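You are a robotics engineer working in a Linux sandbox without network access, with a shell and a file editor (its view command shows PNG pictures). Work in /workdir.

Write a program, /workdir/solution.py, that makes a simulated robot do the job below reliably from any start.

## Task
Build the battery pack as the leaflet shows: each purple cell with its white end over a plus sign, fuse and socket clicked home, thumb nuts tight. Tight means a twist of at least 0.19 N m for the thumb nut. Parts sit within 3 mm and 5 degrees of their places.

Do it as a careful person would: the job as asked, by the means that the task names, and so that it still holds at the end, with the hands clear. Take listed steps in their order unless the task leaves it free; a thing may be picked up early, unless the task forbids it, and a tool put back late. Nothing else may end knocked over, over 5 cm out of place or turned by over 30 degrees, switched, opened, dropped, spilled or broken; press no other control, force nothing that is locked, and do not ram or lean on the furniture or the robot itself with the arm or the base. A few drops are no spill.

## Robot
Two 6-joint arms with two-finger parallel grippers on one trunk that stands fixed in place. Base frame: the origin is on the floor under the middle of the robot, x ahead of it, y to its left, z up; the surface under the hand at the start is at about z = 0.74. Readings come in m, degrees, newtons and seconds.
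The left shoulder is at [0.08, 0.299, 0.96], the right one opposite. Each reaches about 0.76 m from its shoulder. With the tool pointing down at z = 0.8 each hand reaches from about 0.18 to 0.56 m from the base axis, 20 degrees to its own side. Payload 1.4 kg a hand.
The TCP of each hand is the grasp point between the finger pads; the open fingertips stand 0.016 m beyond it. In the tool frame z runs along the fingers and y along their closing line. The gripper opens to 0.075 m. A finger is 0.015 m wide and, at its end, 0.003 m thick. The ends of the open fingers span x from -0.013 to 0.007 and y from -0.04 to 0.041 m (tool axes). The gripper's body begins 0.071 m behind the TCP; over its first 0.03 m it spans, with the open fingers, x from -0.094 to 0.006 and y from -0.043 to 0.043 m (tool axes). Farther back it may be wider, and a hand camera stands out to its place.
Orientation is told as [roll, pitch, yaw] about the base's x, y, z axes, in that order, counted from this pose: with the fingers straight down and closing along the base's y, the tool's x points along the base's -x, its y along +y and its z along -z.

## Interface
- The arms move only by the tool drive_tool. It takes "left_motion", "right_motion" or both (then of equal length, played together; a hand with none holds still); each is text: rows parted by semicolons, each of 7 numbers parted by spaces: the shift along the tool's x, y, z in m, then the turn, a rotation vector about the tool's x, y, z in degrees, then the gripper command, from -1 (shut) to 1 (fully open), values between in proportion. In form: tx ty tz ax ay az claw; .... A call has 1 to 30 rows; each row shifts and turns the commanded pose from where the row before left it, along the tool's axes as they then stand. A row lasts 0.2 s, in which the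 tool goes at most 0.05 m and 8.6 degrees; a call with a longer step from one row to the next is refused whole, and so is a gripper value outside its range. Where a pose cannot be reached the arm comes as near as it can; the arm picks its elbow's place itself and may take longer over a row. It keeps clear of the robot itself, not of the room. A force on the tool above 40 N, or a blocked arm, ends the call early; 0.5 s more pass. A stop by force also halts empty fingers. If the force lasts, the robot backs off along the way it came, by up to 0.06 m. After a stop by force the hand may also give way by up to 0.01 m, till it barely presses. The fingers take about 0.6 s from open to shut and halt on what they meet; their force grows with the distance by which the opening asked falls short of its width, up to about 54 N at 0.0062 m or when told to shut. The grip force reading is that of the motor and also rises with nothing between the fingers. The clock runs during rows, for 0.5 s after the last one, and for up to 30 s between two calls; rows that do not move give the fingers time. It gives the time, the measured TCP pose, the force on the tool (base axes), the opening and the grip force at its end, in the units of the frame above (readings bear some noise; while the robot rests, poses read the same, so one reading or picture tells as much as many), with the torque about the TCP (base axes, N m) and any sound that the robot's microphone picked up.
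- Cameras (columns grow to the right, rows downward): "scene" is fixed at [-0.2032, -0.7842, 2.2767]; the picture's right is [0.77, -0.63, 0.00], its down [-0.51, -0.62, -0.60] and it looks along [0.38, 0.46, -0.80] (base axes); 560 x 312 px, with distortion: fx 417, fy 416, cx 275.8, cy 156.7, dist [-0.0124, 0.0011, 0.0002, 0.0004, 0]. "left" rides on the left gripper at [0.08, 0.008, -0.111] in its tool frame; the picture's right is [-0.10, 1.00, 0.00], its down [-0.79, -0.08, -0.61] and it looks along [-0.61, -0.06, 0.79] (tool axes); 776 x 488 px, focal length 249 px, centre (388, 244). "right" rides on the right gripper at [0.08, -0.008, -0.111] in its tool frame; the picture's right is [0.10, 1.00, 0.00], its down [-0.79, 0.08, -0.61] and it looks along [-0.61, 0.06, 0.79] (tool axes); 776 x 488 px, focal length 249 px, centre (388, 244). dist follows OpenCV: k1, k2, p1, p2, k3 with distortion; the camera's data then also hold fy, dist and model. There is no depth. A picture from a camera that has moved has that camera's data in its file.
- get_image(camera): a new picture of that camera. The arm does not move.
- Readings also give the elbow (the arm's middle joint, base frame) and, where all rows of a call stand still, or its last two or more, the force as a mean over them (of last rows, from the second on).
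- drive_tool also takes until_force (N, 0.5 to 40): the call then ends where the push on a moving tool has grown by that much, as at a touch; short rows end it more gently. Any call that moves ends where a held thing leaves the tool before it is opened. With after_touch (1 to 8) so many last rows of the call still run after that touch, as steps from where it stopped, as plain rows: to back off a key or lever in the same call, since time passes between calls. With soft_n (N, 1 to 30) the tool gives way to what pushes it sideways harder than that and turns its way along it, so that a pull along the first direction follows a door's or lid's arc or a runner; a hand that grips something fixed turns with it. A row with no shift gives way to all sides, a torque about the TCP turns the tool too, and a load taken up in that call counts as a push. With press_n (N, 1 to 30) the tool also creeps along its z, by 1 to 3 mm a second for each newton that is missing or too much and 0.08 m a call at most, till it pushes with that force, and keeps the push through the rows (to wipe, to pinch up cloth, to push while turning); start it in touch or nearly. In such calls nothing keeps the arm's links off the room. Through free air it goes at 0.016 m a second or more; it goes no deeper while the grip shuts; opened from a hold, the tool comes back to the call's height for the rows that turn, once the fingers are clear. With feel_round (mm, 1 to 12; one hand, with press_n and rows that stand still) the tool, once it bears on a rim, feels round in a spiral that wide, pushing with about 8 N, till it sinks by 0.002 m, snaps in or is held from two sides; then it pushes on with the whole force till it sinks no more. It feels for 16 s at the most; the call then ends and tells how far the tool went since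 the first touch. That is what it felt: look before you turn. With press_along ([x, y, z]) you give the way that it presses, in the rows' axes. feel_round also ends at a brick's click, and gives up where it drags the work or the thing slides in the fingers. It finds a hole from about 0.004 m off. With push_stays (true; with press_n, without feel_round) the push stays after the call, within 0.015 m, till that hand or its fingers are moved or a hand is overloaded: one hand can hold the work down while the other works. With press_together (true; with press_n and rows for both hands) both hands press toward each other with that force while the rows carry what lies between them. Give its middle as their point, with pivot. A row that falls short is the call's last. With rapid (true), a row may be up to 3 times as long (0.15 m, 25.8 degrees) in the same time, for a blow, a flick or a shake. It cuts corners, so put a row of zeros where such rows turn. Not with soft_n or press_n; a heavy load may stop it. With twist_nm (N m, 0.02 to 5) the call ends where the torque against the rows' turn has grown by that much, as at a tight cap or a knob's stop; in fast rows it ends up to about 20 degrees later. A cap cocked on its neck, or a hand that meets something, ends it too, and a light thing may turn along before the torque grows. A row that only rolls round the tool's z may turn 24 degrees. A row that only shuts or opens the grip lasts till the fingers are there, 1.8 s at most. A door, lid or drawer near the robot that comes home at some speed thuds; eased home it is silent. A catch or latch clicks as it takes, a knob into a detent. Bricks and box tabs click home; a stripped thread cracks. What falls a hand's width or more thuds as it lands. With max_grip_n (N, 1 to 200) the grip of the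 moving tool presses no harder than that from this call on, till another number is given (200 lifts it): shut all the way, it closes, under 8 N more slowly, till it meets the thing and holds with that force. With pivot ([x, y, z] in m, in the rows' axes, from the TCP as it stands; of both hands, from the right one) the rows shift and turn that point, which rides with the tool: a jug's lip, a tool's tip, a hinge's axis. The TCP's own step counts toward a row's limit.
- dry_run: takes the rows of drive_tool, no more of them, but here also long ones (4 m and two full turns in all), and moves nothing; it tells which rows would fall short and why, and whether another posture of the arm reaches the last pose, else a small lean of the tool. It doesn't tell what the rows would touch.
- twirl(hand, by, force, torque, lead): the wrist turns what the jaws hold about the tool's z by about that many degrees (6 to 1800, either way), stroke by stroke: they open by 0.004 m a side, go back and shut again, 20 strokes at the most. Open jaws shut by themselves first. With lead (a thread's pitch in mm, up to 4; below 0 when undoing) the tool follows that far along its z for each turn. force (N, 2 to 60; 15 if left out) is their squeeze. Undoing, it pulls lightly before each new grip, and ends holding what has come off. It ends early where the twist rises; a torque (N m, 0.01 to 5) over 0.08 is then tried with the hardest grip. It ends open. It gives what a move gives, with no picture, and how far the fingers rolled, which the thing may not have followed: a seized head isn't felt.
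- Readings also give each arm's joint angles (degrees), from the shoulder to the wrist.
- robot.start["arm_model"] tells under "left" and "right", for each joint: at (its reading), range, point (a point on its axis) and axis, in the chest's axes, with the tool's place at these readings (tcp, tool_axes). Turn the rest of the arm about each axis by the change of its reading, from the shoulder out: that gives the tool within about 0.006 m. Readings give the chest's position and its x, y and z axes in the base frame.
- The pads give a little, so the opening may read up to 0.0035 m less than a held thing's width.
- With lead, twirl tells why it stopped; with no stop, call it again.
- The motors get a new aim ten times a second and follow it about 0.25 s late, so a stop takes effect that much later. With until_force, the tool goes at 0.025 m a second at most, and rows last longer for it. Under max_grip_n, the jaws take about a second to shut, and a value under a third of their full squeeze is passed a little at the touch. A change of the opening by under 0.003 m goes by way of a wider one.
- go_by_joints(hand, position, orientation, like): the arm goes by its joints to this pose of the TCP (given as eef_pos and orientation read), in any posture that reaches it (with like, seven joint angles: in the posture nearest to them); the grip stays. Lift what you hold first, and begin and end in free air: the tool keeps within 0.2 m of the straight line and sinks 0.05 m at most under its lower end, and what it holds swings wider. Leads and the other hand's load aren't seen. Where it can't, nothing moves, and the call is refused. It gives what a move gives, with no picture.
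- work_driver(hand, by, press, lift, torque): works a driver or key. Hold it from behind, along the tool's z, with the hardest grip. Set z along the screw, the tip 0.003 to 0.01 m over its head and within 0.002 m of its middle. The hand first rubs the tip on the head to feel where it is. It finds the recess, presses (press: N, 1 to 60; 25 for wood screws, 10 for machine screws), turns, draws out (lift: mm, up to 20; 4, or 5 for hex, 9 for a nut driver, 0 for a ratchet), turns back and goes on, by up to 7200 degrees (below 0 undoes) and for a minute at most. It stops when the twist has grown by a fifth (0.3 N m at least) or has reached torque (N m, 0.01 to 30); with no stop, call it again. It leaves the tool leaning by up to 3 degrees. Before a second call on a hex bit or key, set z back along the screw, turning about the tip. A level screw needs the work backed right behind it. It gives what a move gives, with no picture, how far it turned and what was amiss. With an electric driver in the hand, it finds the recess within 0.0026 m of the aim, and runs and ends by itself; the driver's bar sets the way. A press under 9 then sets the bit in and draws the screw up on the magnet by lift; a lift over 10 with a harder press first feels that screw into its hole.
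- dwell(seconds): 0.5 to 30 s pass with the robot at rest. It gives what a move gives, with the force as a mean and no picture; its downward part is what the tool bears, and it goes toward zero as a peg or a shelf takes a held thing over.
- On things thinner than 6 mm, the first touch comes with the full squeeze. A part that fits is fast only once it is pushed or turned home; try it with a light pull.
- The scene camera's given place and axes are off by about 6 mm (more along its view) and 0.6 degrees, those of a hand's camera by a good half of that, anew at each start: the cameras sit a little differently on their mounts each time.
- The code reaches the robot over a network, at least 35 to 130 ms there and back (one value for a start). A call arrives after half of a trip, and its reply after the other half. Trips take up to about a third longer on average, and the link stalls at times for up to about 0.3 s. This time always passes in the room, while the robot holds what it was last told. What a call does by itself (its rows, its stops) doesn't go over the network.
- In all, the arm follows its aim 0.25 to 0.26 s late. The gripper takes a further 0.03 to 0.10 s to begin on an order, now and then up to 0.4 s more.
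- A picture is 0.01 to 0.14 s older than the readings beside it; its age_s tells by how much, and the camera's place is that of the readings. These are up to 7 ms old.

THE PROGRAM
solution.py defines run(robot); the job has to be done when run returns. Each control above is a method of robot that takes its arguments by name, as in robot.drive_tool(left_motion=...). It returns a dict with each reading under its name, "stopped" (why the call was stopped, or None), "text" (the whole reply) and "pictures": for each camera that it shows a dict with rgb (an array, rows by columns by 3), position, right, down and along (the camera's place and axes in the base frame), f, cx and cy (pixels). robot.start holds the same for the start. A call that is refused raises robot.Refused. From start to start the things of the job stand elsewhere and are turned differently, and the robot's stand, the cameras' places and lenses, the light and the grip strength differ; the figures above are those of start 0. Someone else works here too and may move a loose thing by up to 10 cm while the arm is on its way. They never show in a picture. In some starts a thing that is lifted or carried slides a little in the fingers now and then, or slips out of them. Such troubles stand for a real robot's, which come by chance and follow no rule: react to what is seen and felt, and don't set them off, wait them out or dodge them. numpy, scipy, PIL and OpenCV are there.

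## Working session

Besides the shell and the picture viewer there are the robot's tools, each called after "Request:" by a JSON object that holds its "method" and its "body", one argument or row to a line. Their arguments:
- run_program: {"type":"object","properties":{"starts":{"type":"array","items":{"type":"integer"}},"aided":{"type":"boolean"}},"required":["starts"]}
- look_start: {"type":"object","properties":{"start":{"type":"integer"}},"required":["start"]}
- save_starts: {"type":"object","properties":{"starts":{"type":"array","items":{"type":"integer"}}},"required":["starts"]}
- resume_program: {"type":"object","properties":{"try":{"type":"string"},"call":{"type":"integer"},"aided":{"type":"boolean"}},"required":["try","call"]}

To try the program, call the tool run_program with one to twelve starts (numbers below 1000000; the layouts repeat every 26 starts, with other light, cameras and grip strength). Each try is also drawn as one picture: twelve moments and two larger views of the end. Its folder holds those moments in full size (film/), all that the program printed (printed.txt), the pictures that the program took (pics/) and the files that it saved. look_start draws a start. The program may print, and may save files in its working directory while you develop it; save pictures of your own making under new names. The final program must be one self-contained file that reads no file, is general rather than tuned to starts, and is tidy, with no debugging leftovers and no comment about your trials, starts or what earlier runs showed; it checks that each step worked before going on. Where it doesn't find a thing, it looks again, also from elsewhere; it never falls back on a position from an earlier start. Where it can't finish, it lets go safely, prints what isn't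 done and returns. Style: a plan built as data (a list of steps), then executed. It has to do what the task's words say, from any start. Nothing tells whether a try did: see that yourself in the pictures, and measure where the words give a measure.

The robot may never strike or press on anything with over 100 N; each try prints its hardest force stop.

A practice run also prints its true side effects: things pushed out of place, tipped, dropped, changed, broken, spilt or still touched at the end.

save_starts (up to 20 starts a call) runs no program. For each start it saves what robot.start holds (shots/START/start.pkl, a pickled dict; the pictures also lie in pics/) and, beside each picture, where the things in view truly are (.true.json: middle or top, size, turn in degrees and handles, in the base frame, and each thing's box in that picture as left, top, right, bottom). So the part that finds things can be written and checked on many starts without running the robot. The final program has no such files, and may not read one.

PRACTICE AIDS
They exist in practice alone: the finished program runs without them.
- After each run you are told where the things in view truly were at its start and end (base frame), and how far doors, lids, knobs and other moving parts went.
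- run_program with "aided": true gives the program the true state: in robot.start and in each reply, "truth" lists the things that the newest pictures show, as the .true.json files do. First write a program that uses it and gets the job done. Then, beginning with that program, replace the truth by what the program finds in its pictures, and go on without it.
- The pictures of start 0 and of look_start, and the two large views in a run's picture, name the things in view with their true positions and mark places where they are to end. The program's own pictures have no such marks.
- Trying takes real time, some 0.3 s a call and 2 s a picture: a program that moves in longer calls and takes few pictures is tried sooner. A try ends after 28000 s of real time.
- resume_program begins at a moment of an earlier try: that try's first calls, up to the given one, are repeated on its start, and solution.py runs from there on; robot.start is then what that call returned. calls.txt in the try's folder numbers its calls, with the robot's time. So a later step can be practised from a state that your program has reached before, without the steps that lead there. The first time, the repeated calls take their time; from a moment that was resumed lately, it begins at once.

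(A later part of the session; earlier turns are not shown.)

```bash
cd /workdir/dev; cat src/k_handle.py
```

```text
from j_plan import *  # dev

# ---------------------------------------------------------------- taking and leaving things

# Where a thing is in the tool's frame, when it is looked at from near by or from high up.
CLOSE_SPOTS = ((60, 0, 10), (50, 0, 50), (30, 0, 100), (0, 0, 170))
HIGH_SPOTS = ((40, 0, 140), (20, 0, 200), (-20, 0, 280))
RESTING_LEVELS = (0, 9, 21, 33, 45)
FAINT_SCORE, FAIR_SCORE = 0.4, 0.5
HOVER = 30.0
RUN_UP = 16.0
GUARD_N = 22.0
PINCH_N = 14.0
DEPTH_DOUBT = 4.0
PITCH = 1.0
STROKE_GAP, STROKE_STEP = 44.0, 5
TURNING_N = 26.0
# The reading at which a nut counts as tight: 0.19 N m, the joints' friction, and a margin.
TIGHT_NM = 0.36


class Load:
    """A thing in a hand. `grasp` is the tool's pose in the thing's frame."""

    def __init__(self, arm, thing, grasp, width):
        self.arm, self.thing, self.grasp, self.taken, self.width = arm, thing, grasp, grasp, width
        self.known = stiffness(np.array([2, 2, 1.3]), 1, arm.tool[:3, :3].T) + stiffness(np.array([50, 0.4, 50]), 50)

    @property
    def pose(self):
        return self.arm.tool @ inv(self.grasp)

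    @property
    def corners(self):
        """The corners of the thing's bounding box, in the tool's frame."""
        return apply(inv(self.grasp), grid(*self.thing.kind.body.bounds.T))

    @property
    def points(self):
        skin = apply(inv(self.grasp), self.thing.kind.skin[:, :3])
        return np.vstack([np.c_[skin, np.zeros(len(skin))], hand_points(self.width)])

    @property
    def held(self):
        return max(self.width - 6, 0.8) < self.arm.gap < self.width + 2.5

    def check(self):
        if not self.held:
            raise Trouble("the %s is not in the fingers" % self.thing.kind.name)

    def measure(self, view, others):
        """Updates the grasp from a picture. The thing can slide and turn only between the pads.

        One picture tells little of depth and of that turn, so it needs a much better fit to be believed in these."""
        tool, shape = view.camera @ inv(self.arm.mount), self.thing.kind.shape
        tip, axes = shift(z=TIP - 4), np.kron(np.eye(2), tool[:3, :3])

        def about_tip(information, at):
            return moved_to(axes @ information @ axes.T, (tool @ tip)[:3, 3], at[:3, 3])

        def attempt(degrees, doubt, slide):
            at = tool @ tip @ turn(Y, degrees) @ inv(tip) @ inv(self.grasp)
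            pads = stiffness(np.array([4, 0.4, 4]), np.array([0.7, doubt, 0.7]))
            fit = Fit([view], shape, at, about_tip(pads, at), others, (6, 3.5, 2, 1.5), 400, slide, shaded=True)
            fit.score, change = quality(fit), difference(inv(tool) @ fit.pose, inv(self.grasp))
            fit.merit = fit.score - 0.1 * (doubt > 2) - 0.2 * abs(change[4]) - 0.005 * np.linalg.norm(change[:3])
            return fit

        fits = [attempt(0, 1, 0), attempt(0, 1, 9), attempt(0, 8, 0)]
        if max(fit.score for fit in fits) < 0.75 * self.arm.sharpness:
            fits += [attempt(degrees, 8, 12) for degrees in (-12, 12, -28, 28)]
        best = max(fits, key=lambda fit: fit.merit)
        before = self.grasp  # dev
        if best.score > 0.35:
            known = self.known if best in fits[:2] else stiffness(np.array([3, 0.4, 3]), np.array([0.7, 25, 0.7]))
            at, sight = tool @ inv(self.taken), np.r_[unit(best.pose[:3, 3] - view.camera[:3, 3]), 0, 0, 0]
            seen = np.linalg.inv(np.linalg.inv(best.information + stiffness(30, 30)) + DEPTH_DOUBT ** 2 * np.outer(sight, sight))
            self.grasp = inv(nudged(at, np.linalg.solve(seen + about_tip(known, at), seen @ difference(best.pose, at)))) @ tool
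            self.taken = self.taken if best in fits[:2] else self.grasp
        log("    held", np.round([f.score for f in fits], 2).tolist(), fits.index(best), best.count, *[difference(p, inv(before)) * [1, 1, 1, 57, 57, 57] for p in (inv(tool) @ best.pose, inv(self.grasp))], "gap", self.arm.gap)  # dev
        return best


class Searcher(Lookout):
    """Looks closely at things, and for those that aren't where they were."""

    def __init__(self, robot):
        super().__init__(robot)
        self.load, self.searches = None, 0

    def sight_housing(self, arm):
        """A picture, placed by what it shows of the housing. Notes the arm's error as it now stands."""
        view = arm.look()
        others = self.scene.around(self.housing.place, 180, [self.housing, self.load and self.load.thing])
        others = [(shape, arm.error @ at) for shape, at in others]
        others += [(self.load.thing.kind.shape, self.load.pose)] if self.load else []
        fits = []
        for x, y in ((0, 0), (4, 0), (-4, 0), (0, 5), (0, -5)):
            guess = shift(x, y) @ arm.error @ self.housing.pose
            prior = moved_to(stiffness(3, 0.6), arm.tool[:3, 3], guess[:3, 3])
            fits.append(Fit([view], HOUSING, guess, prior, others, (7, 4, 2.5, 1.5), 700))
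            if fits[-1].share > 0.6 * arm.sharpness:
                break
        fit = max(fits, key=lambda fit: fit.share)
        if fit.support > 60 and fit.share > 0.4 * arm.sharpness:
            arm.error = fit.pose @ inv(self.housing.pose)
        log("    housing", fit.share, fit.count, len(fits), "err", difference(arm.error @ arm.tool, arm.tool) * [1, 1, 1, 57, 57, 57])  # dev
        view.fit = fit; fit.pose = inv(arm.error) @ fit.pose  # dev
        view.camera = inv(arm.error) @ view.camera
        return view

    def views_of(self, place, count, spots):
        """Pictures of a place from different sides, by the arm that is best placed."""
        offers = []
        for arm in self.arms:
            joints, cameras = self.scene.viewpoints(arm, place, spots)
            if len(joints):
                ways = cameras[:, :3, 3] - place
                costs = np.log(np.linalg.norm(ways, axis=1)) + 2.5 * np.maximum(0.72 - unit(ways)[:, 2], 0)
                offers.append((np.sort(costs)[:25].mean() - 0.02 * np.log(len(costs)) - 0.05 * (arm is self.working),
                               arm, joints, unit(ways), costs))
        if not offers:
            return []
        _, arm, joints, ways, costs = min(offers, key=lambda offer: offer[0])
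        views = []
        for _ in range(count):
            i = (costs + np.abs(joints - arm.joints).max(1) / 500).argmin()
            costs = costs + 0.8 * np.exp(-np.sum((ways - ways[i]) ** 2, 1) / 0.35)
            self.go(arm, joints[i])
            arm.error = np.eye(4)
            views.append(self.sight_housing(arm) if self.over_housing(place) else arm.look())
        return views

    def over_housing(self, place):
        return self.housing.distance([[*place[:2], JIG_LIFT]])[0] < 0

    def match(self, thing, views, area, hints=()):
        """Takes for the thing's pose the one that fits the views best: a hint, or one anywhere in the area."""
        def options():
            yield from (Thing(thing.kind, at) for at in hints)
            overhead = Overhead(views, *area)
            yield from guesses(scene, overhead, thing.kind, 1, (0,) if thing.kind is LID else RESTING_LEVELS)

        scene = copy.copy(self.scene)
        scene.things = [other for other in scene.things if other is not thing]
        fits = [other for other in rate(scene, views, options(), 1) if not clash(other, scene.things)] if views else []
        best = max(fits, key=lambda other: other.score, default=Thing(thing.kind, thing.pose))
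        log("  match", thing.kind.name, thing.score, "->", np.round([f.score for f in fits], 2).tolist(), difference(best.pose, thing.pose) * [1, 1, 1, 57, 57, 57])  # dev
        [show("match %.2f" % best.score, v, best.place, 20 + 0.5 * thing.kind.size.max(), [(Edges(v, thing.kind.shape, best.pose, scene.around(best.place, 100), 300), best.pose)]) for v in best_views(views, best.place, 3)]  # dev
        if best.score > FAINT_SCORE:
            thing.pose = best.pose
        thing.score = best.score
        return best.score

    def look_closely(self, thing, hints=()):
        """Looks at a thing's place from near by. Gives how well the thing is seen there."""
        reach = 35 + thing.kind.size.max() / 2
        views = self.views_of(thing.place + 60 * (reach > 85) * Z, 3, CLOSE_SPOTS)
        return self.match(thing, views, (thing.place - reach, thing.place + reach), [*hints, thing.pose])

    def search(self, thing):
        """Looks for a thing round its last place, then over the whole bench."""
        if thing in self.scene.things:
            views = self.views_of(thing.place * [1, 1, 0], 5, HIGH_SPOTS)
            if self.match(thing, views, (thing.place - 220, thing.place + 220)) > FAINT_SCORE:
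                if self.look_closely(thing) > FAIR_SCORE:
                    return
            self.scene.things.remove(thing)
        self.searches += 1
        views = [view for arm in sorted(self.arms, key=lambda arm: arm is not self.working) for view in self.sweep(
            arm, NEAR_ROWS + FAR_ROWS, self.scene.corner[0] + WORK_DEPTH, 70 * np.sin(2 * self.searches))]
        if self.match(thing, views, self.area) > FAINT_SCORE:
            self.scene.things.append(thing)
            if self.look_closely(thing) > FAINT_SCORE:
                return
            self.scene.things.remove(thing)
        raise Trouble("the %s is not to be found" % thing.kind.name)

    def make_sure(self, thing):
        """Finds out just how a thing lies, wherever it is."""
        if thing.score < FAINT_SCORE or self.look_closely(thing) < FAIR_SCORE:
            self.search(thing)
        thing.sure = True


class Handler(Searcher):
    """Takes things, leaves them, presses and screws them."""

    def hover(self, arm, tool, opening=None):
        """Comes down to a tool pose from wherever the arm is: with its load, or with its fingers that wide."""
        above = self.scene.raised(arm, arm.model.clip(arm.joints_for(tool)), tool[2, 3] + RUN_UP)
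        if self.load:
            self.go(arm, above, 0, self.load.points, [self.load.thing])
        else:
            self.go(arm, above, opening)
        arm.error = np.eye(4)
        if not arm.glide(tool):
            raise Trouble("the hand met something: %s" % arm.stopped)
        arm.learn_lag(1.0)

    @staticmethod
    def settle(arm, tool, points, within, up=Z):
        """Comes to a tool pose exactly. The joints stick, so each try comes down anew and mends the last one's miss."""
        for _ in range(2):
            if not (arm.glide(shift(*RUN_UP * up) @ tool, 12) and arm.glide(tool, until_force=GUARD_N)):
                raise Trouble("the hand met something: %s" % arm.stopped)
            arm.learn_lag(0.7)
            sideways, height = spread(arm.tool, tool, points)
            log("    settle", sideways, height)  # dev
            if sideways < within and height < 2.5 * within:
                break

    @staticmethod
    def back_off(arm, height=HOVER):
        tool = arm.tool_at(arm.aim - arm.lag)
        arm.glide(shift(*height * away(tool)) @ tool)

    # ------------------------------------------------------------ taking

    def take(self, move):
        arm, thing, kind = move.arm, move.thing, move.thing.kind
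        tool = thing.pose @ move.turned @ move.grasp
        tips = grid((-5, 5), (-move.opening / 2, move.opening / 2), TIP)
        self.hover(arm, shift(*HOVER * away(tool)) @ tool, move.opening)
        view, thing.sure = arm.look(), False
        fit = locate(self.scene, thing, [view], 4, 4, False, 1.6, 0.4)
        change = difference(fit.pose, thing.pose)
        log("    hover", fit.score, fit.count, change * [1, 1, 1, 57, 57, 57])  # dev
        show("hover %.2f" % fit.score, view, tool[:3, 3] + 12 * tool[:3, 2], 15 + 0.4 * kind.size.max(), [(fit.edges[0], fit.own[0])])  # dev
        if fit.score < FAINT_SCORE or np.linalg.norm(change[:3]) > 10:
            thing.score = fit.score
            raise Trouble("the %s is not where it was" % kind.name)
        tool = same_way_round(kind, fit.pose, thing.pose) @ move.turned @ move.grasp
        self.settle(arm, shift(*14 * away(tool)) @ tool, tips, 0.25 * (move.opening - move.width) / 2, away(tool))
        arm.glide(tool, until_force=GUARD_N)
        miss = (inv(tool) @ arm.tool)[:3, 3]
        log("    down", difference(arm.tool, tool) * [1, 1, 1, 57, 57, 57], arm.force)  # dev
        if arm.tool[2, 3] - tool[2, 3] > 4:
            self.back_off(arm)
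            raise Trouble("the fingers don't get round the %s" % kind.name)
        self.load = Load(arm, thing, shift(*move.grasp[:3, [0, 2]] @ miss[[0, 2]]) @ move.grasp, move.width)
        if move.askew and kind in PLATES:
            arm.grip(0, max_grip_n=PINCH_N)
            log("    pinch", arm.gap)  # dev
            arm.glide(shift(z=14) @ tool, 5, until_force=GUARD_N)
            log("    pinch", arm.gap, arm.force)  # dev
        arm.grip(0, max_grip_n=200)
        log("    gap", arm.gap, "of", move.width)  # dev
        if not (move.askew or self.load.held):
            self.let_go(move.opening)
            raise Trouble("the fingers did not get hold of the %s" % kind.name)
        self.back_off(arm)
        self.load.check()

    # ------------------------------------------------------------ leaving

    def choose_release(self, poses, costs):
        """The best of the poses to let the load go in, as it is now held; and how far to open there."""
        load = self.load
        held = Grasps(load.grasp[None], np.array([load.width]), np.zeros(1))
        station = Station(self.scene, [load.arm], held, poses, costs, LEAVING_MARGINS, [load.thing], leeway=0.7)
        station.check_best(0, 0)
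        if station.least[0, 0] == np.inf:
            raise Trouble("the %s can't be set down as it is held" % load.thing.kind.name)
        p = station.costs[0, :, 0].argmin()
        return station.poses[p], station.checked[p, 0]

    def let_go(self, opening):
        load, self.load = self.load, None
        load.thing.pose = inv(load.arm.error) @ load.pose
        load.arm.grip(opening)
        self.back_off(load.arm)

    def touch_down(self):
        """Lowers the load, if it is still held, till it meets what is under it."""
        load, arm = self.load, self.load.arm
        if arm.gap > 0.8:
            arm.glide(shift(z=-apply(arm.tool, load.points[:, :3])[:, 2].min()) @ arm.tool, 6, until_force=8)

    def put_away(self, planned=None):
        """Leaves the load at a spare place: the planned one if it can; at the worst, tipped as it is held."""
        load, arm, kind = self.load, self.load.arm, self.load.thing.kind
        poses, costs = spare_places(self.scene, load.thing, load.pose[:3, 3] if planned is None else planned[:3, 3])
        tipped = np.array([pose(at[:3, 3], turn(Z, 15 * (k % 7 - 3))[:3, :3] @ load.pose[:3, :3])
                           for k, at in enumerate(poses[:100])])
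        tipped[:, 2, 3] = -(tipped[:, 2, :3] @ kind.body.corners.T).min(1)
        poses, costs = np.r_[poses, tipped], np.r_[costs, costs[:100] + 15]
        if planned is not None:
            poses, costs = np.r_[poses, [planned]], np.r_[costs, -6]
        at, _ = self.choose_release(poses, costs)
        for _ in range(2):
            self.hover(arm, shift(z=HOVER) @ at @ load.grasp)
            load.check()
            view = arm.look()
            fit = load.measure(view, self.scene.around(at[:3, 3], 100, [load.thing]))
            show("spare %.2f" % fit.score, view, load.pose[:3, 3], 20 + 0.5 * kind.size.max(), [(fit.edges[0], fit.pose)])  # dev
            if max(spread(load.pose, shift(z=HOVER) @ at, kind.body.corners)) < 10:
                break
            at, _ = self.choose_release(poses, costs)
        arm.glide(shift(z=-0.5) @ at @ load.grasp, 6, until_force=GUARD_N)
        self.let_go(min(load.width + 9, FULL_GAP))
        load.thing.pose = squared_up(kind, at)
        load.thing.sure = min(np.linalg.norm(tipped_by(kind, at, rest)) for rest in kind.rests) < 0.05

    def measure_load(self, seat):
        """Looks at the load and the housing together. Gives the load's pose in the scene."""
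        load, arm = self.load, self.load.arm
        load.check()
        view = self.sight_housing(arm)
        fit = load.measure(view, self.scene.around(seat.place, 60 + seat.kind.size.max() / 2, [load.thing]))
        show("load %.2f h%.2f" % (fit.score, view.fit.share), view, apply(inv(arm.error) @ arm.tool, (0, 0, 20)), 35 + 0.25 * seat.kind.size.max(), [(fit.edges[0], fit.pose), (view.fit.edges[0], view.fit.pose)])  # dev
        return inv(arm.error) @ load.pose

    def line_up(self, seat):
        """Brings the load just over its seat. Gives the pose to let it go in, and how far to open there."""
        load, arm = self.load, self.load.arm
        within = 1.0 + seat.kind.size.max() / 300
        release, opening = self.choose_release(*seat.options())
        self.hover(arm, seat.stops(release)[0] @ load.grasp)
        for attempt in range(4):
            now = self.measure_load(seat)
            poses, costs = seat.options()
            apart = np.linalg.norm(difference(poses, release) * [1, 1, 0, 30, 30, 30], axis=1)
            release, opening = self.choose_release(poses, costs + np.minimum(apart, 1) + apart / 10)
            first = seat.stops(release)[0]
            miss = spread(now, first, seat.kind.body.corners)
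            log("  line-up", miss[0], miss[1], "release", difference(release, seat.home(release)) * [1, 1, 1, 57, 57, 57], opening)  # dev
            if miss[0] < within * (1 + attempt / 3) and miss[1] < 3 * within or attempt == 3:
                return release, opening
            if miss[0] > 15:
                self.hover(arm, first @ load.grasp)
            else:
                self.settle(arm, arm.error @ first @ load.grasp, load.corners, within)

    def wiggle(self, reach, degrees, depth=4.0):
        """Bears down lightly on what the load has met, and moves it round in widening loops."""
        load, arm = self.load, self.load.arm
        tool, middle = arm.tool_at(arm.aim - arm.lag), load.pose[:3, 3]
        tool[2, 3] = arm.tool[2, 3] - depth
        k = np.arange(56)
        size = np.minimum(1, np.minimum((k + 4) / 40, (55 - k) / 6))
        tools = [shift(*middle + reach * s * np.array([np.cos(a), np.sin(a), 0])) @ turn(Z, degrees * s * np.sin(0.43 * a))
                 @ shift(*-middle) @ tool for s, a in zip(size, k * np.pi / 4)]
        arm.glide(tool)
        arm.send(arm.model.clip(arm.joints_for(np.array(tools))) + arm.lag)
        log("    wiggle", arm.tool[2, 3] - tool[2, 3] - depth, arm.force)  # dev

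    def lower(self, at):
        """Lowers the load toward a pose, but stops once it is held up. Gives by how much the hand stays above."""
        arm = self.load.arm
        tool = arm.error @ at @ self.load.grasp
        drop = arm.tool_at(arm.aim - arm.lag)[2, 3] - tool[2, 3]
        for rest in np.linspace(drop, 0, int(max(drop, 0) / 11) + 2)[1:]:
            free = arm.glide(shift(z=rest) @ tool, 5, until_force=GUARD_N)
            log("    down", rest, difference(arm.tool, shift(z=rest) @ tool) * [1, 1, 1, 57, 57, 57], arm.force)  # dev
            if not free or arm.tool[2, 3] > tool[2, 3] + rest + 4:
                break
        self.load.check()
        return arm.tool[2, 3] - tool[2, 3]

    def is_in(self, seat, release):
        """Whether a picture shows the load as low as it should be."""
        now = self.measure_load(seat)
        rise = (apply(now, seat.kind.body.corners) - apply(release, seat.kind.body.corners))[:, 2].max()
        log("  inserted", rise, difference(now, release) * [1, 1, 1, 57, 57, 57])  # dev
        return rise < 3.6 + 2.5 * seat.snaps + seat.kind.size.max() / 130

    def work_in(self, seat, release):
        """Takes the lined-up load down to the pose for letting go. Tells whether it got there."""
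        for stop in seat.stops(release)[1:-1]:
            if self.lower(stop) > 4:
                break
        last = seat.stops(release)[-1] if len(seat.way) > 1 else release
        for reach in (0, 3.5, 5.5):
            if reach:
                self.wiggle(reach, min(reach * 60 / seat.kind.size.max(), 4))
            if self.lower(last) < 4 and self.is_in(seat, release):
                return True
        return False

    def feel_in(self, seat, release):
        """Lets the lined-up load find its way in by touch, and pushes it home. Tells whether it got there."""
        arm, clicks = self.load.arm, self.load.arm.clicks
        self.lower(release)
        arm.feel(seat.push, 4)
        log("    felt", arm.clicks - clicks, arm.force)  # dev
        return self.is_in(seat, release) or seat.snaps and arm.clicks > clicks

    def insert(self, seat):
        """Brings the load into its seat and lets it go."""
        for _ in range(3):
            release, opening = self.line_up(seat)
            if (self.feel_in if seat.push else self.work_in)(seat, release):
                return self.let_go(opening)
            self.back_off(self.load.arm, seat.entry)
        raise Trouble("the %s does not go in" % seat.name)

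    # ------------------------------------------------------------ pressing and screwing

    def press(self, thing, force):
        """Presses a part down with the shut fingertips: in its middle, or toward its higher end."""
        kind = thing.kind
        spots = apply(thing.pose, np.outer((0, -0.27, 0.27), kind.size * (kind.size > 50) * (kind.size == kind.size.max())))
        spot = spots[(spots[:, 2] + (1, 0, 0)).argmax()]
        eye = inv(thing.pose) @ shift(*spot + 100 * Z)
        top = spot + Z * (100 - min(kind.body.cast(eye[:3, 3], -eye[None, :3, 2])[0][0], 100))
        tools = np.array([tool_pose((0, 0, 5 * np.sin(np.radians(forward))), yaw, forward) @ shift(z=-TIP)
                          for yaw in range(-180, 180, 10) for forward in range(0, 51, 10)])
        tips = Grasps(tools, np.zeros(len(tools)), np.zeros(len(tools)))
        cost, a, g = best_grasp(Station(self.scene, self.arms, tips, [shift(*top)], [0], (0.1,), [thing], leeway=1.0))
        if cost == np.inf:
            raise Trouble("no finger gets at the %s" % kind.name)
        arm, tool = self.arms[a], shift(*top) @ tools[g]
        self.hover(arm, shift(z=20) @ tool, 0)
        self.sight_housing(arm)
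        self.settle(arm, shift(z=8) @ arm.error @ tool, [TIP * Z], 1.0)
        arm.glide(shift(z=-8 - force / 2) @ arm.error @ tool, 4, until_force=force)
        log("  pressed", difference(arm.tool, arm.error @ tool)[:3], arm.force)  # dev
        self.back_off(arm)

    def best_stroke(self, nut):
        """The arm and the tool poses for the longest easy clockwise stroke round a nut."""
        offers = []
        for arm, forward in itertools.product(self.arms, range(0, 56, 5)):
            yaws = heading(nut.place - arm.model.foot) + np.arange(120, -121, -STROKE_STEP)
            tools = np.array([tool_pose(nut.place + 2.6 * Z, yaw, forward) @ shift(z=3.5 - TIP) for yaw in yaws])
            joints = arm.joints_for(tools)
            easy = (arm.model.slack(joints) > 6) & (arm.model.slack(arm.joints_for(shift(z=LIFT) @ tools)) > 0)
            easy[easy] = self.scene.clearance(shift(z=-4) @ tools[easy], hand_points(STROKE_GAP), [nut]) > 2
            for good, run in itertools.groupby(range(len(yaws)), easy.__getitem__):
                run = list(run)
                if good and len(run) > 6:
                    strain = np.maximum(35 - joints[run, 2].min(), 0)
                    offers.append((STROKE_STEP * len(run) - 0.5 * forward - 2 * strain, arm, tools[run]))
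        if not offers:
            raise Trouble("no hand can turn the nut")
        return max(offers, key=lambda offer: offer[0])[1:]

    @staticmethod
    def twist(arm, place):
        """The torque with which a nut at that place resists the hand."""
        return arm.moment[2] + np.cross(arm.tool[:3, 3] - place, arm.force)[2] / 1000

    def screw_down(self, nut, thread):
        """Runs a nut down stroke by stroke. Once it stops, it is drawn tight in small steps; gives the torque."""
        arm, tools = self.best_stroke(nut)
        self.hover(arm, shift(z=HOVER) @ tools[0], STROKE_GAP)
        fit = locate(self.scene, nut, [self.sight_housing(arm)], 1.5, 2, False, 1.0, 0.4)
        place = apply(arm.error, fit.pose[:3, 3] if fit.score > FAIR_SCORE else nut.place)
        log("  stroke", arm.side, len(tools), np.degrees(np.arccos(-tools[0, 2, 2])), fit.score, fit.pose[:3, 3] - nut.place)  # dev
        tools, turned, tightenings, torque = shift(*place - nut.place) @ tools, 0.0, 0, 0.0
        self.settle(arm, shift(z=12) @ tools[0], [TIP * Z], 1.5)
        arm.glide(tools[0], until_force=GUARD_N)
        while turned < 360 * (thread / PITCH + 4) and tightenings < 4:
            stroke = shift(z=-min(turned / 360 * PITCH, thread)) @ tools
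            joints = arm.joints_for(stroke)
            arm.grip(0, max_grip_n=TURNING_N + 8 * max(tightenings - 1, 0))
            if not 21 < arm.gap < 28:
                break
            if tightenings:
                torque = 0.0
                for step in joints[1:9]:
                    arm.follow(step, 15)
                    torque = max(torque, self.twist(arm, place))
                    log("    twist", self.twist(arm, place))  # dev
                    if torque > TIGHT_NM:
                        break
            else:
                arm.follow(joints, 40, twist_nm=0.15)
            snug = arm.stopped or self.twist(arm, place) > 0.2 or torque > 0.2
            reached = np.linalg.norm(joints - arm.joints, axis=1).argmin()
            turned, tightenings = turned + STROKE_STEP * reached, tightenings + 1 if snug else 0
            log("    turned", turned, arm.gap, self.twist(arm, place), difference(arm.tool, stroke[reached])[:3], arm.force)  # dev
            arm.grip(STROKE_GAP)
            if torque > TIGHT_NM:
                break
            if arm.astray:
                arm.get_bearings()
            arm.follow(joints[reached::-1], 40)
            arm.learn_lag(0.7)
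            if np.linalg.norm(arm.tool[:3, 3] - stroke[0, :3, 3]) > 3:
                arm.follow(joints[0])
        arm.grip(STROKE_GAP, max_grip_n=200)
        self.back_off(arm)
        nut.pose = shift(z=-min(turned / 360 * PITCH, thread)) @ nut.pose
        return torque
```

```bash
cd /workdir/dev; cat src/j_plan.py src/l_job.py
```

```text
from i_survey import *  # dev

# ---------------------------------------------------------------- choosing grasps

TAKING_MARGINS = (7.0, 4.5, 2.5)
LEAVING_MARGINS = (4.0, 2.2, 1.3)
REGRASP_COST = 3.5
LIFT = 45.0
PLATES = (BLUE_PLATE, RED_PLATE)
HAND_OUTPOSTS = np.vstack([grid((-5.5, 5.5), 0, TIP), grid(-98, (-45, 45), -54), grid(99, (-20, 20), -100)])
Grasps = collections.namedtuple("Grasps", "tools widths costs")


class Crowded(Trouble):
    """A thing can't be taken where it lies."""


def spread(a, b, points):
    """How far the points get apart at most, in two poses: along the bench, and in height."""
    apart = apply(a, points) - apply(b, points)
    return np.hypot(apart[:, 0], apart[:, 1]).max(), np.abs(apart[:, 2]).max()


def same_way_round(kind, at, like):
    """The pose, with a round thing turned about its axis to be most like the other pose."""
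    if kind.spin is None:
        return at
    options = at @ turn(kind.spin, np.arange(0, 360, 0.5))
    return options[(options * like)[:, :3, :3].sum((1, 2)).argmax()]


@functools.lru_cache(maxsize=None)
def grasps_of(kind):
    """The ways to hold a kind of thing: tool poses in its frame, each with the width held and a cost."""
    tilts = np.arange(0, 360, 5 if kind.size.max() < 40 else 7.5)
    corner = 4 * np.minimum(np.abs(np.sin(np.radians(tilts))), np.abs(np.cos(np.radians(tilts))))
    tools, widths, costs = [], [], []
    for (axis, width, depth, points), sign, shallow in itertools.product(kind.holds, (1, -1), (0, 1.7)):
        y, z = sign * axis, np.roll(axis, 1)
        facing = pose(axes=np.array([np.cross(y, z), y, z]).T) @ turn(Y, tilts)
        facing[:, :3, 3] = facing[:, :3, 2] * (depth - shallow - corner - TIP)[:, None]
        hand = hand_points(width + 4)[::3, :3]
        for point in points:
            own = shift(*point) @ facing
            inside = (hand @ own[:, :3, :3].transpose(0, 2, 1) + own[:, None, :3, 3]).reshape(-1, 3)
            own = own[kind.body.distance(inside).reshape(len(own), -1).min(1) > 1]
            off_middle = np.linalg.norm(point) / (0.3 * kind.size.max() + 10)
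            tools.append(own)
            widths += [width] * len(own)
            costs += [0.5 * shallow + off_middle ** 2 + 1.5 * (width > 50)] * len(own)
    return Grasps(np.concatenate(tools), np.array(widths), np.array(costs))


def away(tool):
    """The way up that keeps each finger in its own plane."""
    return unit(Z - tool[:3, 1] * tool[2, 1])


def effort(arm, tools):
    """What it costs to work with the tool there; infinite where the arm can't, or can't lift from there."""
    costs = np.full(tools.shape[:-2], np.inf, np.float32)
    lowest = (tools[..., 2, :3] @ HAND_OUTPOSTS.T).min(-1) + tools[..., 2, 3]
    possible = (tools[..., 2, 2] < -0.45) & (lowest > 0.5)
    tools = tools[possible]
    joints = arm.joints_for(tools)
    room = np.minimum(arm.model.slack(joints), arm.model.slack(arm.joints_for(shift(z=LIFT) @ tools)) + 4)
    tilt = np.degrees(np.arccos(np.minimum(-tools[:, 2, 2], 1)))
    cost = (np.maximum(32 - joints[:, 2], 0) / 11) ** 2 + (np.maximum(14 - room, 0) / 9) ** 2 + (tilt / 45) ** 2
    costs[possible] = np.where(room > 2.5, cost, np.inf)
    return costs


def crowding(room):
    return np.where(room > 0.2, (np.maximum(3 - room, 0) / 1.6) ** 2, np.inf)


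class Station:
    """Poses in which a thing may be taken or left, and the cost of that by arm, pose and grasp.

    Till it has been checked, a cost counts only what is in the way of the fingers' corners.
    The things in `skip` aren't in the way, and all others are `leeway` mm farther off than they seem."""

    def __init__(self, scene, arms, grasps, poses, costs, margins, skip=(), usable=None, leeway=0.0):
        self.scene, self.grasps, self.poses, self.margins = scene, grasps, np.array(poses), margins
        self.skip, self.leeway, self.checked = skip, leeway, {}
        self.costs = np.full((len(arms), len(poses), len(grasps.costs)), np.inf, np.float32)
        for a, arm in enumerate(arms):
            chosen = np.arange(len(grasps.costs)) if usable is None else np.flatnonzero(usable[a])
            for p in np.array_split(np.arange(len(poses)), len(poses) * len(chosen) // 50000 + 1):
                tools = self.poses[p, None] @ grasps.tools[chosen]
                self.costs[a][np.ix_(p, chosen)] = effort(arm, tools) + np.array(costs)[p, None]
        self.crowding = np.zeros(self.costs.shape[1:], np.float32)
        for width in set(grasps.widths) if usable is None else ():
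            p, g = np.nonzero(np.isfinite(self.costs).any(0) & (grasps.widths == width))
            corners = hand_points(width + 2 * margins[-1])[-FINGER_CORNERS:]
            room = scene.clearance(self.poses[p] @ grasps.tools[g], corners, skip, 3)
            self.crowding[p, g] = crowding(room + leeway)
        self.costs += self.crowding
        self.least = self.costs.min(1)

    def tightness(self, tool, width):
        """The cost of the things that crowd the hand at a grasp, and the opening at which it is least."""
        frames = np.array([shift(*height * away(tool)) @ tool for height in (0, 7, 16, 30)])
        widest, best = self.margins[0], (np.inf, width + 2 * self.margins[-1])
        for margin in np.minimum(self.margins, (FULL_GAP - width) / 2):
            room = self.scene.clearance(frames, hand_points(width + 2 * margin), self.skip, 4).min() + self.leeway
            best = min(best, (float(crowding(room)) + (widest - margin) ** 2 / widest / 4, width + 2 * margin))
            if room > 3 or room < -8:
                break
        return best

    def check(self, p, g):
        """Counts in what crowds the hand. Tells whether that was new."""
        if (p, g) in self.checked:
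            return False
        cost, self.checked[p, g] = self.tightness(self.poses[p] @ self.grasps.tools[g], self.grasps.widths[g])
        self.costs[:, p, g] += max(cost - self.crowding[p, g], 0) if cost < np.inf else cost
        self.least[:, g] = self.costs[:, :, g].min(1)
        return True

    def check_best(self, a, g):
        """Checks poses till the best one for that arm and grasp is known. Tells whether anything was new."""
        fresh = False
        while np.isfinite(self.least[a, g]) and self.check(self.costs[a, :, g].argmin(), g):
            fresh = True
        return fresh


def cheapest(costs):
    return np.unravel_index(costs.argmin(), costs.shape)


def best_grasp(*stations):
    """The least cost of a grasp that suits all the stations, with its arm and number."""
    while True:
        costs = sum(station.least for station in stations) + stations[0].grasps.costs
        a, g = cheapest(costs)
        if costs[a, g] == np.inf or not any(station.check_best(a, g) for station in stations):
            return costs[a, g], a, g


class Source(Station):
    """The ways to take a thing. Fingers that close on it askew turn it on the bench, or tip a standing plate.

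    After each failure with the thing, other grasps are favoured."""

    def __init__(self, scene, arms, thing):
        kind, self.thing = thing.kind, thing
        sunk = max(scene.ground(thing.place) - apply(thing.pose, kind.body.corners)[:, 2].min(), 0)
        thing.pose = shift(z=min(sunk, 3)) @ thing.pose
        hemmed_in = any(other.kind in (CASE, TRAY) and other.distance([thing.place * [1, 1, 0] + 3 * Z])[0] < 2
                        for other in scene.things)
        if kind in PLATES and thing.pose[2, 2] > 0.9:
            angles = np.arange(-28, 29, 7)
            skewed = thing.pose @ shift(z=12) @ turn(Y, angles) @ shift(z=-12)
        else:
            angles = np.zeros(1) if kind is NUT or hemmed_in or kind.size.max() > 100 else np.arange(-24, 25, 12)
            skewed = shift(*thing.place) @ turn(Z, angles) @ shift(*-thing.place) @ thing.pose
        spins = np.array([UPRIGHT]) if kind.spin is None else kind.twins
        self.skews = np.repeat(angles, len(spins))
        super().__init__(scene, arms, grasps_of(kind), (skewed[:, None] @ spins).reshape(-1, 4, 4),
                         (self.skews / 10) ** 2 + np.abs(self.skews) / 10, TAKING_MARGINS, [thing])
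        self.costs += 1.5 * thing.failures * np.random.default_rng(thing.failures).random(len(self.grasps.costs))
        self.least = self.costs.min(1)

    def check(self, p, g):
        self.skip = () if self.skews[p] else [self.thing]
        return super().check(p, g)


class Move:
    """An arm takes a thing and leaves it: in its seat or, if that can't be done with one grasp, at a spare place."""

    def __init__(self, arms, source, a, g, spare=None):
        p = source.costs[a, :, g].argmin()
        self.arm, self.thing, self.spare = arms[a], source.thing, spare
        self.grasp, self.width, self.opening = source.grasps.tools[g], source.grasps.widths[g], source.checked[p, g]
        self.turned, self.askew = inv(self.thing.pose) @ source.poses[p], source.skews[p] != 0
        log("  move", self.thing.kind.name, self.thing.place.round(), self.arm.side, "w", self.width, "open", self.opening, "skew", source.skews[p], "cost", source.least[a, g], "joints", self.arm.joints_for(source.poses[p] @ self.grasp).round(), "direct" if spare is None else spare[:3, 3].round())  # dev


def spare_places(scene, thing, near, count=700):
    """Poses on bare bench, clear of all things, in which the thing can lie; and their costs."""
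    kind, random = thing.kind, np.random.default_rng(len(scene.things) + int(thing.place[0]))
    cells = np.argwhere(scene.bare > 16) * scene.area.step + scene.area.low
    cells = cells[(cells[:, 0] < 600) & (np.linalg.norm(cells - near[:2], axis=1) < 450)]
    rests = random.choice(len(kind.rests), 6 * count, p=unit(np.r_[3.0, np.ones(len(kind.rests) - 1)]) ** 2)
    poses = turn(Z, random.uniform(0, 360, len(rests))) @ np.array(kind.rests)[rests]
    poses[:, :2, 3] += cells[random.integers(len(cells), size=len(rests))]
    corners = np.c_[grid(*kind.body.bounds.T), np.zeros(8)]
    skin = np.vstack([corners, kind.skin[::len(kind.skin) // 25 + 1]])
    world = skin[:, :3] @ poses[:, :3, :3].transpose(0, 2, 1) + poses[:, None, :3, 3]
    good = np.flatnonzero(scene.bare[scene.area.cells(world)].min(1) > 8)
    for other in scene.things:
        if other is not thing:
            good = good[other.distance(world[good].reshape(-1, 3)).reshape(len(good), -1).min(1) > 16]
    good = good[:count]
    return poses[good], 2.5 * (rests[good] > 0) + np.linalg.norm(poses[good, :2, 3] - near[:2], axis=1) / 500


def plan_move(scene, arms, things, seat=None):
    """The next move that takes one of the things toward the seat; without a seat, one out of the way."""
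    kind, grasps = things[0].kind, grasps_of(things[0].kind)
    sources, direct, last = [], (np.inf,), 0.0
    if seat:
        target = Station(scene, arms, grasps, *seat.options(), LEAVING_MARGINS, things)
        last = best_grasp(target)[0]
        if last == np.inf:
            raise Trouble("no hand can leave the %s in its place" % kind.name)
    for thing in things:
        sources.append(Source(scene, arms, thing))
        if seat:
            direct = min(direct, (*best_grasp(sources[-1], target), sources[-1]), key=lambda option: option[0])
        if direct[0] < last + 1.5:
            break
    first, source = min(((best_grasp(source)[0], source) for source in sources), key=lambda option: option[0])
    log("  plan first", first, "last", last, "direct", direct[0])  # dev
    if first == np.inf:
        raise Crowded("no hand can take the %s" % kind.name)
    if direct[0] > first + last + REGRASP_COST:
        thing = source.thing
        usable = source.least + grasps.costs < first + 6
        if seat:
            usable |= target.least + grasps.costs < last + 6
        poses, costs = spare_places(scene, thing, (thing.place + seat.place) / 2 if seat else thing.place)
        spare = Station(scene, arms, grasps, poses, costs, TAKING_MARGINS, [thing], usable)
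        some = np.flatnonzero(usable.any(0))
        tipped = np.linalg.norm(poses[:, 2, :3] - (seat.pose if seat else kind.rests[0])[2, :3], axis=1)
        while len(poses):
            there = spare.costs[..., some] + (source.least + grasps.costs)[:, None, some]
            onward = spare.costs[..., some] + ((target.least if seat else 0 * usable) + grasps.costs)[:, None, some]
            costs = there.min((0, 2)) + np.minimum(onward.min((0, 2)), 40 + 20 * tipped) + REGRASP_COST
            p = costs.argmin()
            if costs[p] >= direct[0]:
                break
            (a1, g1), (a2, g2) = ((a, some[g]) for a, g in (cheapest(there[:, p]), cheapest(onward[:, p])))
            goes_on = seat and np.isfinite(onward[a2, p].min())
            if not (source.check_best(a1, g1) or spare.check(p, g1)
                    or goes_on and (target.check_best(a2, g2) or spare.check(p, g2))):
                log("  relay", costs[p], "then", arms[a2].side, spare.costs[a2, p, g2])  # dev
                return Move(arms, source, a1, g1, poses[p])
    if direct[0] == np.inf:
        raise Trouble("no grasp takes the %s to its place" % kind.name)
    return Move(arms, direct[3], *direct[1:3])


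class Seat:
    """Where a part belongs, and how it gets there.

    entry: the height over the seat from which it can touch the housing. drops: where it may be let go,
    as (y, z) from the seat. leans: the angles by which its far side may then be up, about the pivot.
    way: the stops on the way in, as (x, y, z, degrees about x) from the seat; some lie a little beyond
    a wall, which then guides the part. push: the force with which it is felt in; without one it is lowered.
    snaps: it has to click home. thread: how far it is then screwed down."""

    def __init__(self, housing, name, kind, place, yaw=0.0, entry=15.0, drops=((0, 0),), leans=(0,), pivot=(0, 0, 0),
                 way=(), push=0.0, snaps=False, thread=0.0):
        self.name, self.kind, self.pose = name, kind, housing @ shift(*place) @ turn(Z, yaw)
        self.place, self.axes = self.pose[:3, 3], housing[:3, :3]
        self.entry, self.drops, self.leans, self.pivot = entry, drops, leans, np.array(pivot, float)
        self.way, self.push, self.snaps, self.thread = way or ((0, 0, entry + 5, 0),), push, snaps, thread

    def options(self):
        """The poses in which the part may be let go, and their costs."""
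        poses, costs = [], []
        for (aside, drop), lean in itertools.product(self.drops, self.leans):
            leaning = shift(*self.pivot) @ turn(Y, -lean) @ shift(*-self.pivot)
            poses.append(shift(*self.axes @ (0, aside, drop)) @ self.pose @ leaning @ self.kind.twins)
            costs += [abs(aside) / 4 + drop / 5 + (lean / 6) ** 2] * len(self.kind.twins)
        return np.concatenate(poses), costs

    def stops(self, release):
        """The part's poses on its way in, for one pose to let it go in."""
        above = release[2, 3] - self.place[2]
        return [nudged(release, np.r_[self.axes @ (x, y, max(z - above, 0)), self.axes[:, 0] * np.radians(pitch)])
                for x, y, z, pitch in self.way]

    def home(self, at):
        """The seat's pose that is most like a pose of the part."""
        options = self.pose @ self.kind.twins
        return same_way_round(self.kind, options[np.linalg.norm(rotvec(options @ inv(at)), axis=1).argmin()], at)

    def miss(self, at):
        """How far a pose of the part is from the seat at most: along the bench, and in height."""
        return spread(at, self.home(at), self.kind.body.corners)

    def holds(self, at):
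        sideways, height = self.miss(at)
        return sideways < 5.5 and height < 2.6 + self.kind.size.max() / 200
from k_handle import *  # dev

# ---------------------------------------------------------------- the job

TRIES = 12


def build_plan(housing, plus_sides):
    """The leaflet's steps, as the seats to fill in their order."""
    seat = functools.partial(Seat, housing)

    def plate_seat(kind, side, leans, pivot):
        """A plate goes in with one end first, is drawn to the end wall, and then to its side wall."""
        way = ((-4 * side, -5, 45, -3), (-4 * side, -5, 30.5, -3), (-4 * side, 3, 30.5, -3),
               (-4 * side, 2, 16, 0), (2.5 * side, 1.5, 16, 0), (1.5 * side, 1, 0, 0))
        return seat(kind.name, kind, (36.6 * side, 40.45, 23.6), 0, 27, grid(0, (0, 2, 4, 7)), leans, pivot, way)

    cell_drops = np.vstack([grid(0, (2, 4, 6, 8, 10)), grid((-2, 2), (5, 8)), grid((-4, 4), 8.5)])
    return [
        plate_seat(BLUE_PLATE, 1, (0, 3, 6, 9, 12), (-2.6, 0, -16)),
        plate_seat(RED_PLATE, -1, (0, 2.5, 5), (-2.6, 0, 6)),
        *(seat("cell %d" % (i + 1), CELL, (0, CELL_YS[i], 16.8), 90 - 90 * plus_sides[i], 32, cell_drops)
          for i in (0, 7, 1, 6, 2, 5, 3, 4)),
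        seat("bar", BAR, (0, 42.2, 33.4), 0, 15, grid(0, (0, 2, 4)), (0, 3, 6, 9), (0, 0, -6.9)),
        seat("fuse", FUSE, (-22.2, -74.4, 25), 0, 11, grid(0, (0, 2, 4, 6)), (0, 3, 6), (0, 0, -10), push=25, snaps=True),
        seat("socket", SOCKET, (-30.8, -103.75, 23.5), 0, 22, grid(0, (0, 3, 6)), (0, 3), push=25, snaps=True),
        seat("board", BOARD, (18, -94.45, 29.5), 0, 10, grid(0, (0, 2)), push=4),
        seat("lid", LID, (0, 0, 49), 0, 17, grid(0, (0, 2)), (0, 3, 6, 9), (-27, 0, -6.5)),
        *(seat("thumb nut %d" % (i + 1), NUT, (*stud, 59.3), 0, 8, push=6, thread=6.1)
          for i, stud in enumerate(STUDS[[0, 3, 1, 2]]))]


class Assembler(Handler):
    """Carries out the steps of the plan, checks each, and mends what went wrong."""

    def __init__(self, robot):
        super().__init__(robot)
        self.placed, self.current, self.heard = [], None, 0

    @property
    def clicks(self):
        """The clicks since a part was last taken."""
        return sum(arm.clicks for arm in self.arms) - self.heard

    def loose(self):
        return [thing for thing in self.scene.things if thing.kind.holds and thing not in self.placed]

    def in_the_way(self, thing, reach):
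        """The loose things within reach of a thing, the nearest first."""
        gaps = [(thing.distance(apply(other.pose, other.kind.skin[:, :3])).min(), other)
                for other in self.loose() if other is not thing]
        return [other for gap, other in sorted(gaps, key=lambda pair: pair[0]) if gap < reach]

    def next_move(self, seat):
        """The next move toward filling a seat; it may be one that clears something away. None: look first."""
        things = sorted((thing for thing in self.loose() if thing.kind is seat.kind), key=lambda thing: (
            thing is not self.current, np.linalg.norm(thing.place - seat.place)))
        if not things or not things[0].sure:
            self.make_sure(things[0] if things else Thing(seat.kind, seat.pose))
            return None
        things = things[:1 if things[0] is self.current else 4]
        blockers = [other for other in self.in_the_way(things[0], 2.5) if other.place[2] > things[0].place[2] + 4
                    and np.linalg.norm(tipped_by(other.kind, other.pose, other.kind.rests[0])) > 0.08]
        if not blockers:
            try:
                return plan_move(self.scene, self.arms, things, seat)
            except Crowded:
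                blockers = self.in_the_way(things[0], 45)
        for blocker in blockers:
            with contextlib.suppress(Trouble):
                return plan_move(self.scene, self.arms, [blocker])
        things[0].sure = False
        raise Trouble("the %s can't be reached" % seat.kind.name)

    def fetch(self, seat):
        """Gets a part for the seat into a hand, in a grasp with which it can be put in; unless it lies there already."""
        for _ in range(12):
            thing = self.current
            if thing and thing.kind is seat.kind and thing.sure and thing.failures % 2 and seat.holds(thing.pose):
                return thing
            move = self.next_move(seat)
            if move and not move.thing.sure:
                self.make_sure(move.thing)
            elif move:
                self.current, self.heard = move.thing, self.heard + self.clicks
                self.take(move)
                if move.spare is None:
                    return move.thing
                self.put_away(move.spare)
        raise Trouble("no grasp takes the %s to its place" % seat.kind.name)

    def is_seated(self, seat, thing):
        """Looks whether a part sits in its seat: from where the hand is and, in doubt, from several sides."""
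        view, left, thing.pose = self.sight_housing(self.working), thing.pose, seat.home(thing.pose)
        fit = locate(self.scene, thing, [view], 1.2, 2, seat.kind in (CELL, SOCKET), 4, 4)
        show("seat %.2f" % fit.score, view, seat.place, 25 + 0.45 * seat.kind.size.max(), [(fit.edges[0], fit.own[0])])  # dev
        log("  seat", fit.score, "miss", *seat.miss(fit.pose), difference(fit.pose, seat.home(fit.pose)) * [1, 1, 1, 57, 57, 57])  # dev
        if seat.holds(fit.pose) and fit.score > FAIR_SCORE + 0.05:
            thing.pose, thing.score = fit.pose, fit.score
            return True
        home, thing.pose = thing.pose, left
        thing.sure = self.look_closely(thing, [home]) > FAIR_SCORE
        log("  seat", thing.score, "miss", *seat.miss(thing.pose), difference(thing.pose, seat.home(thing.pose)) * [1, 1, 1, 57, 57, 57])  # dev
        return seat.holds(thing.pose) and thing.score > FAINT_SCORE

    def bed_in(self, seat, thing):
        """Checks a part that has been left in its seat; presses it if it stands proud or has not clicked home."""
        for force in (25, 38, None) if seat.snaps else (10, 20, None):
            seated = self.is_seated(seat, thing)
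            if self.clicks and (seated or thing.score < FAIR_SCORE) if seat.snaps else seated:
                return
            sideways, height = seat.miss(thing.pose)
            if not force or thing.score < FAINT_SCORE or sideways > 7 or height > seat.entry / 2 + 2:
                raise Trouble("the %s does not sit in its place" % seat.name)
            self.press(thing, force)

    def tighten(self, seat, nut):
        """Screws a nut down till it is tight, and checks that it has come down on the lid."""
        nut.pose, down = seat.pose, copy.copy(seat)
        down.pose = shift(z=-seat.thread) @ seat.pose
        for _ in range(3):
            torque = self.screw_down(nut, nut.place[2] - down.pose[2, 3])
            if self.is_seated(down, nut) and torque > TIGHT_NM:
                return
            if down.miss(nut.pose)[0] > 5.5 or nut.score < FAINT_SCORE:
                raise Trouble("the %s has come off its stud" % seat.name)
        raise Stuck("the %s does not get tight" % seat.name)

    def recover(self):
        """After a trouble: puts away what the hand still holds, or notes where it fell."""
        if self.current:
            self.current.failures += 1
        if self.load and self.load.arm.gap > 0.8:
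            try:
                self.back_off(self.load.arm)
                self.put_away()
            except Trouble:
                self.touch_down()
        if self.load:
            thing = self.load.thing
            self.let_go(min(self.load.arm.gap + 9, FULL_GAP))
            thing.pose, thing.score, thing.sure = pose(thing.place * [1, 1, 0]) @ thing.kind.rests[0], 0.0, False

    def fill(self, seat):
        """Does one step of the plan."""
        self.current = None
        for _ in range(TRIES):
            try:
                thing = self.fetch(seat)
                if self.load:
                    self.insert(seat)
                self.bed_in(seat, thing)
                if seat.thread:
                    self.tighten(seat, thing)
                if seat.kind not in (NUT, *PLATES):
                    thing.pose = seat.home(thing.pose)
                self.placed.append(thing)
                return
            except Trouble as trouble:
                print("%s: %s" % (seat.name, trouble))
                log("TROUBLE", trouble)  # dev
                self.recover()
        raise Stuck("the %s could not be put in" % seat.name)


def run(robot):
    assembler, plan = Assembler(robot), None
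    try:
        plus_sides = assembler.survey()
        plan = build_plan(assembler.housing.pose, plus_sides)
        for seat in plan:
            assembler.fill(seat)
        print("The battery pack is built.")
    except (Trouble, Stuck, robot.Refused) as reason:
        undone = ", ".join(seat.name for seat in plan[len(assembler.placed):]) if plan else "all steps"
        print("Stopped, as %s. Not done: %s." % (reason, undone))
    with contextlib.suppress(Trouble, robot.Refused):
        assembler.recover()
        assembler.park()
```

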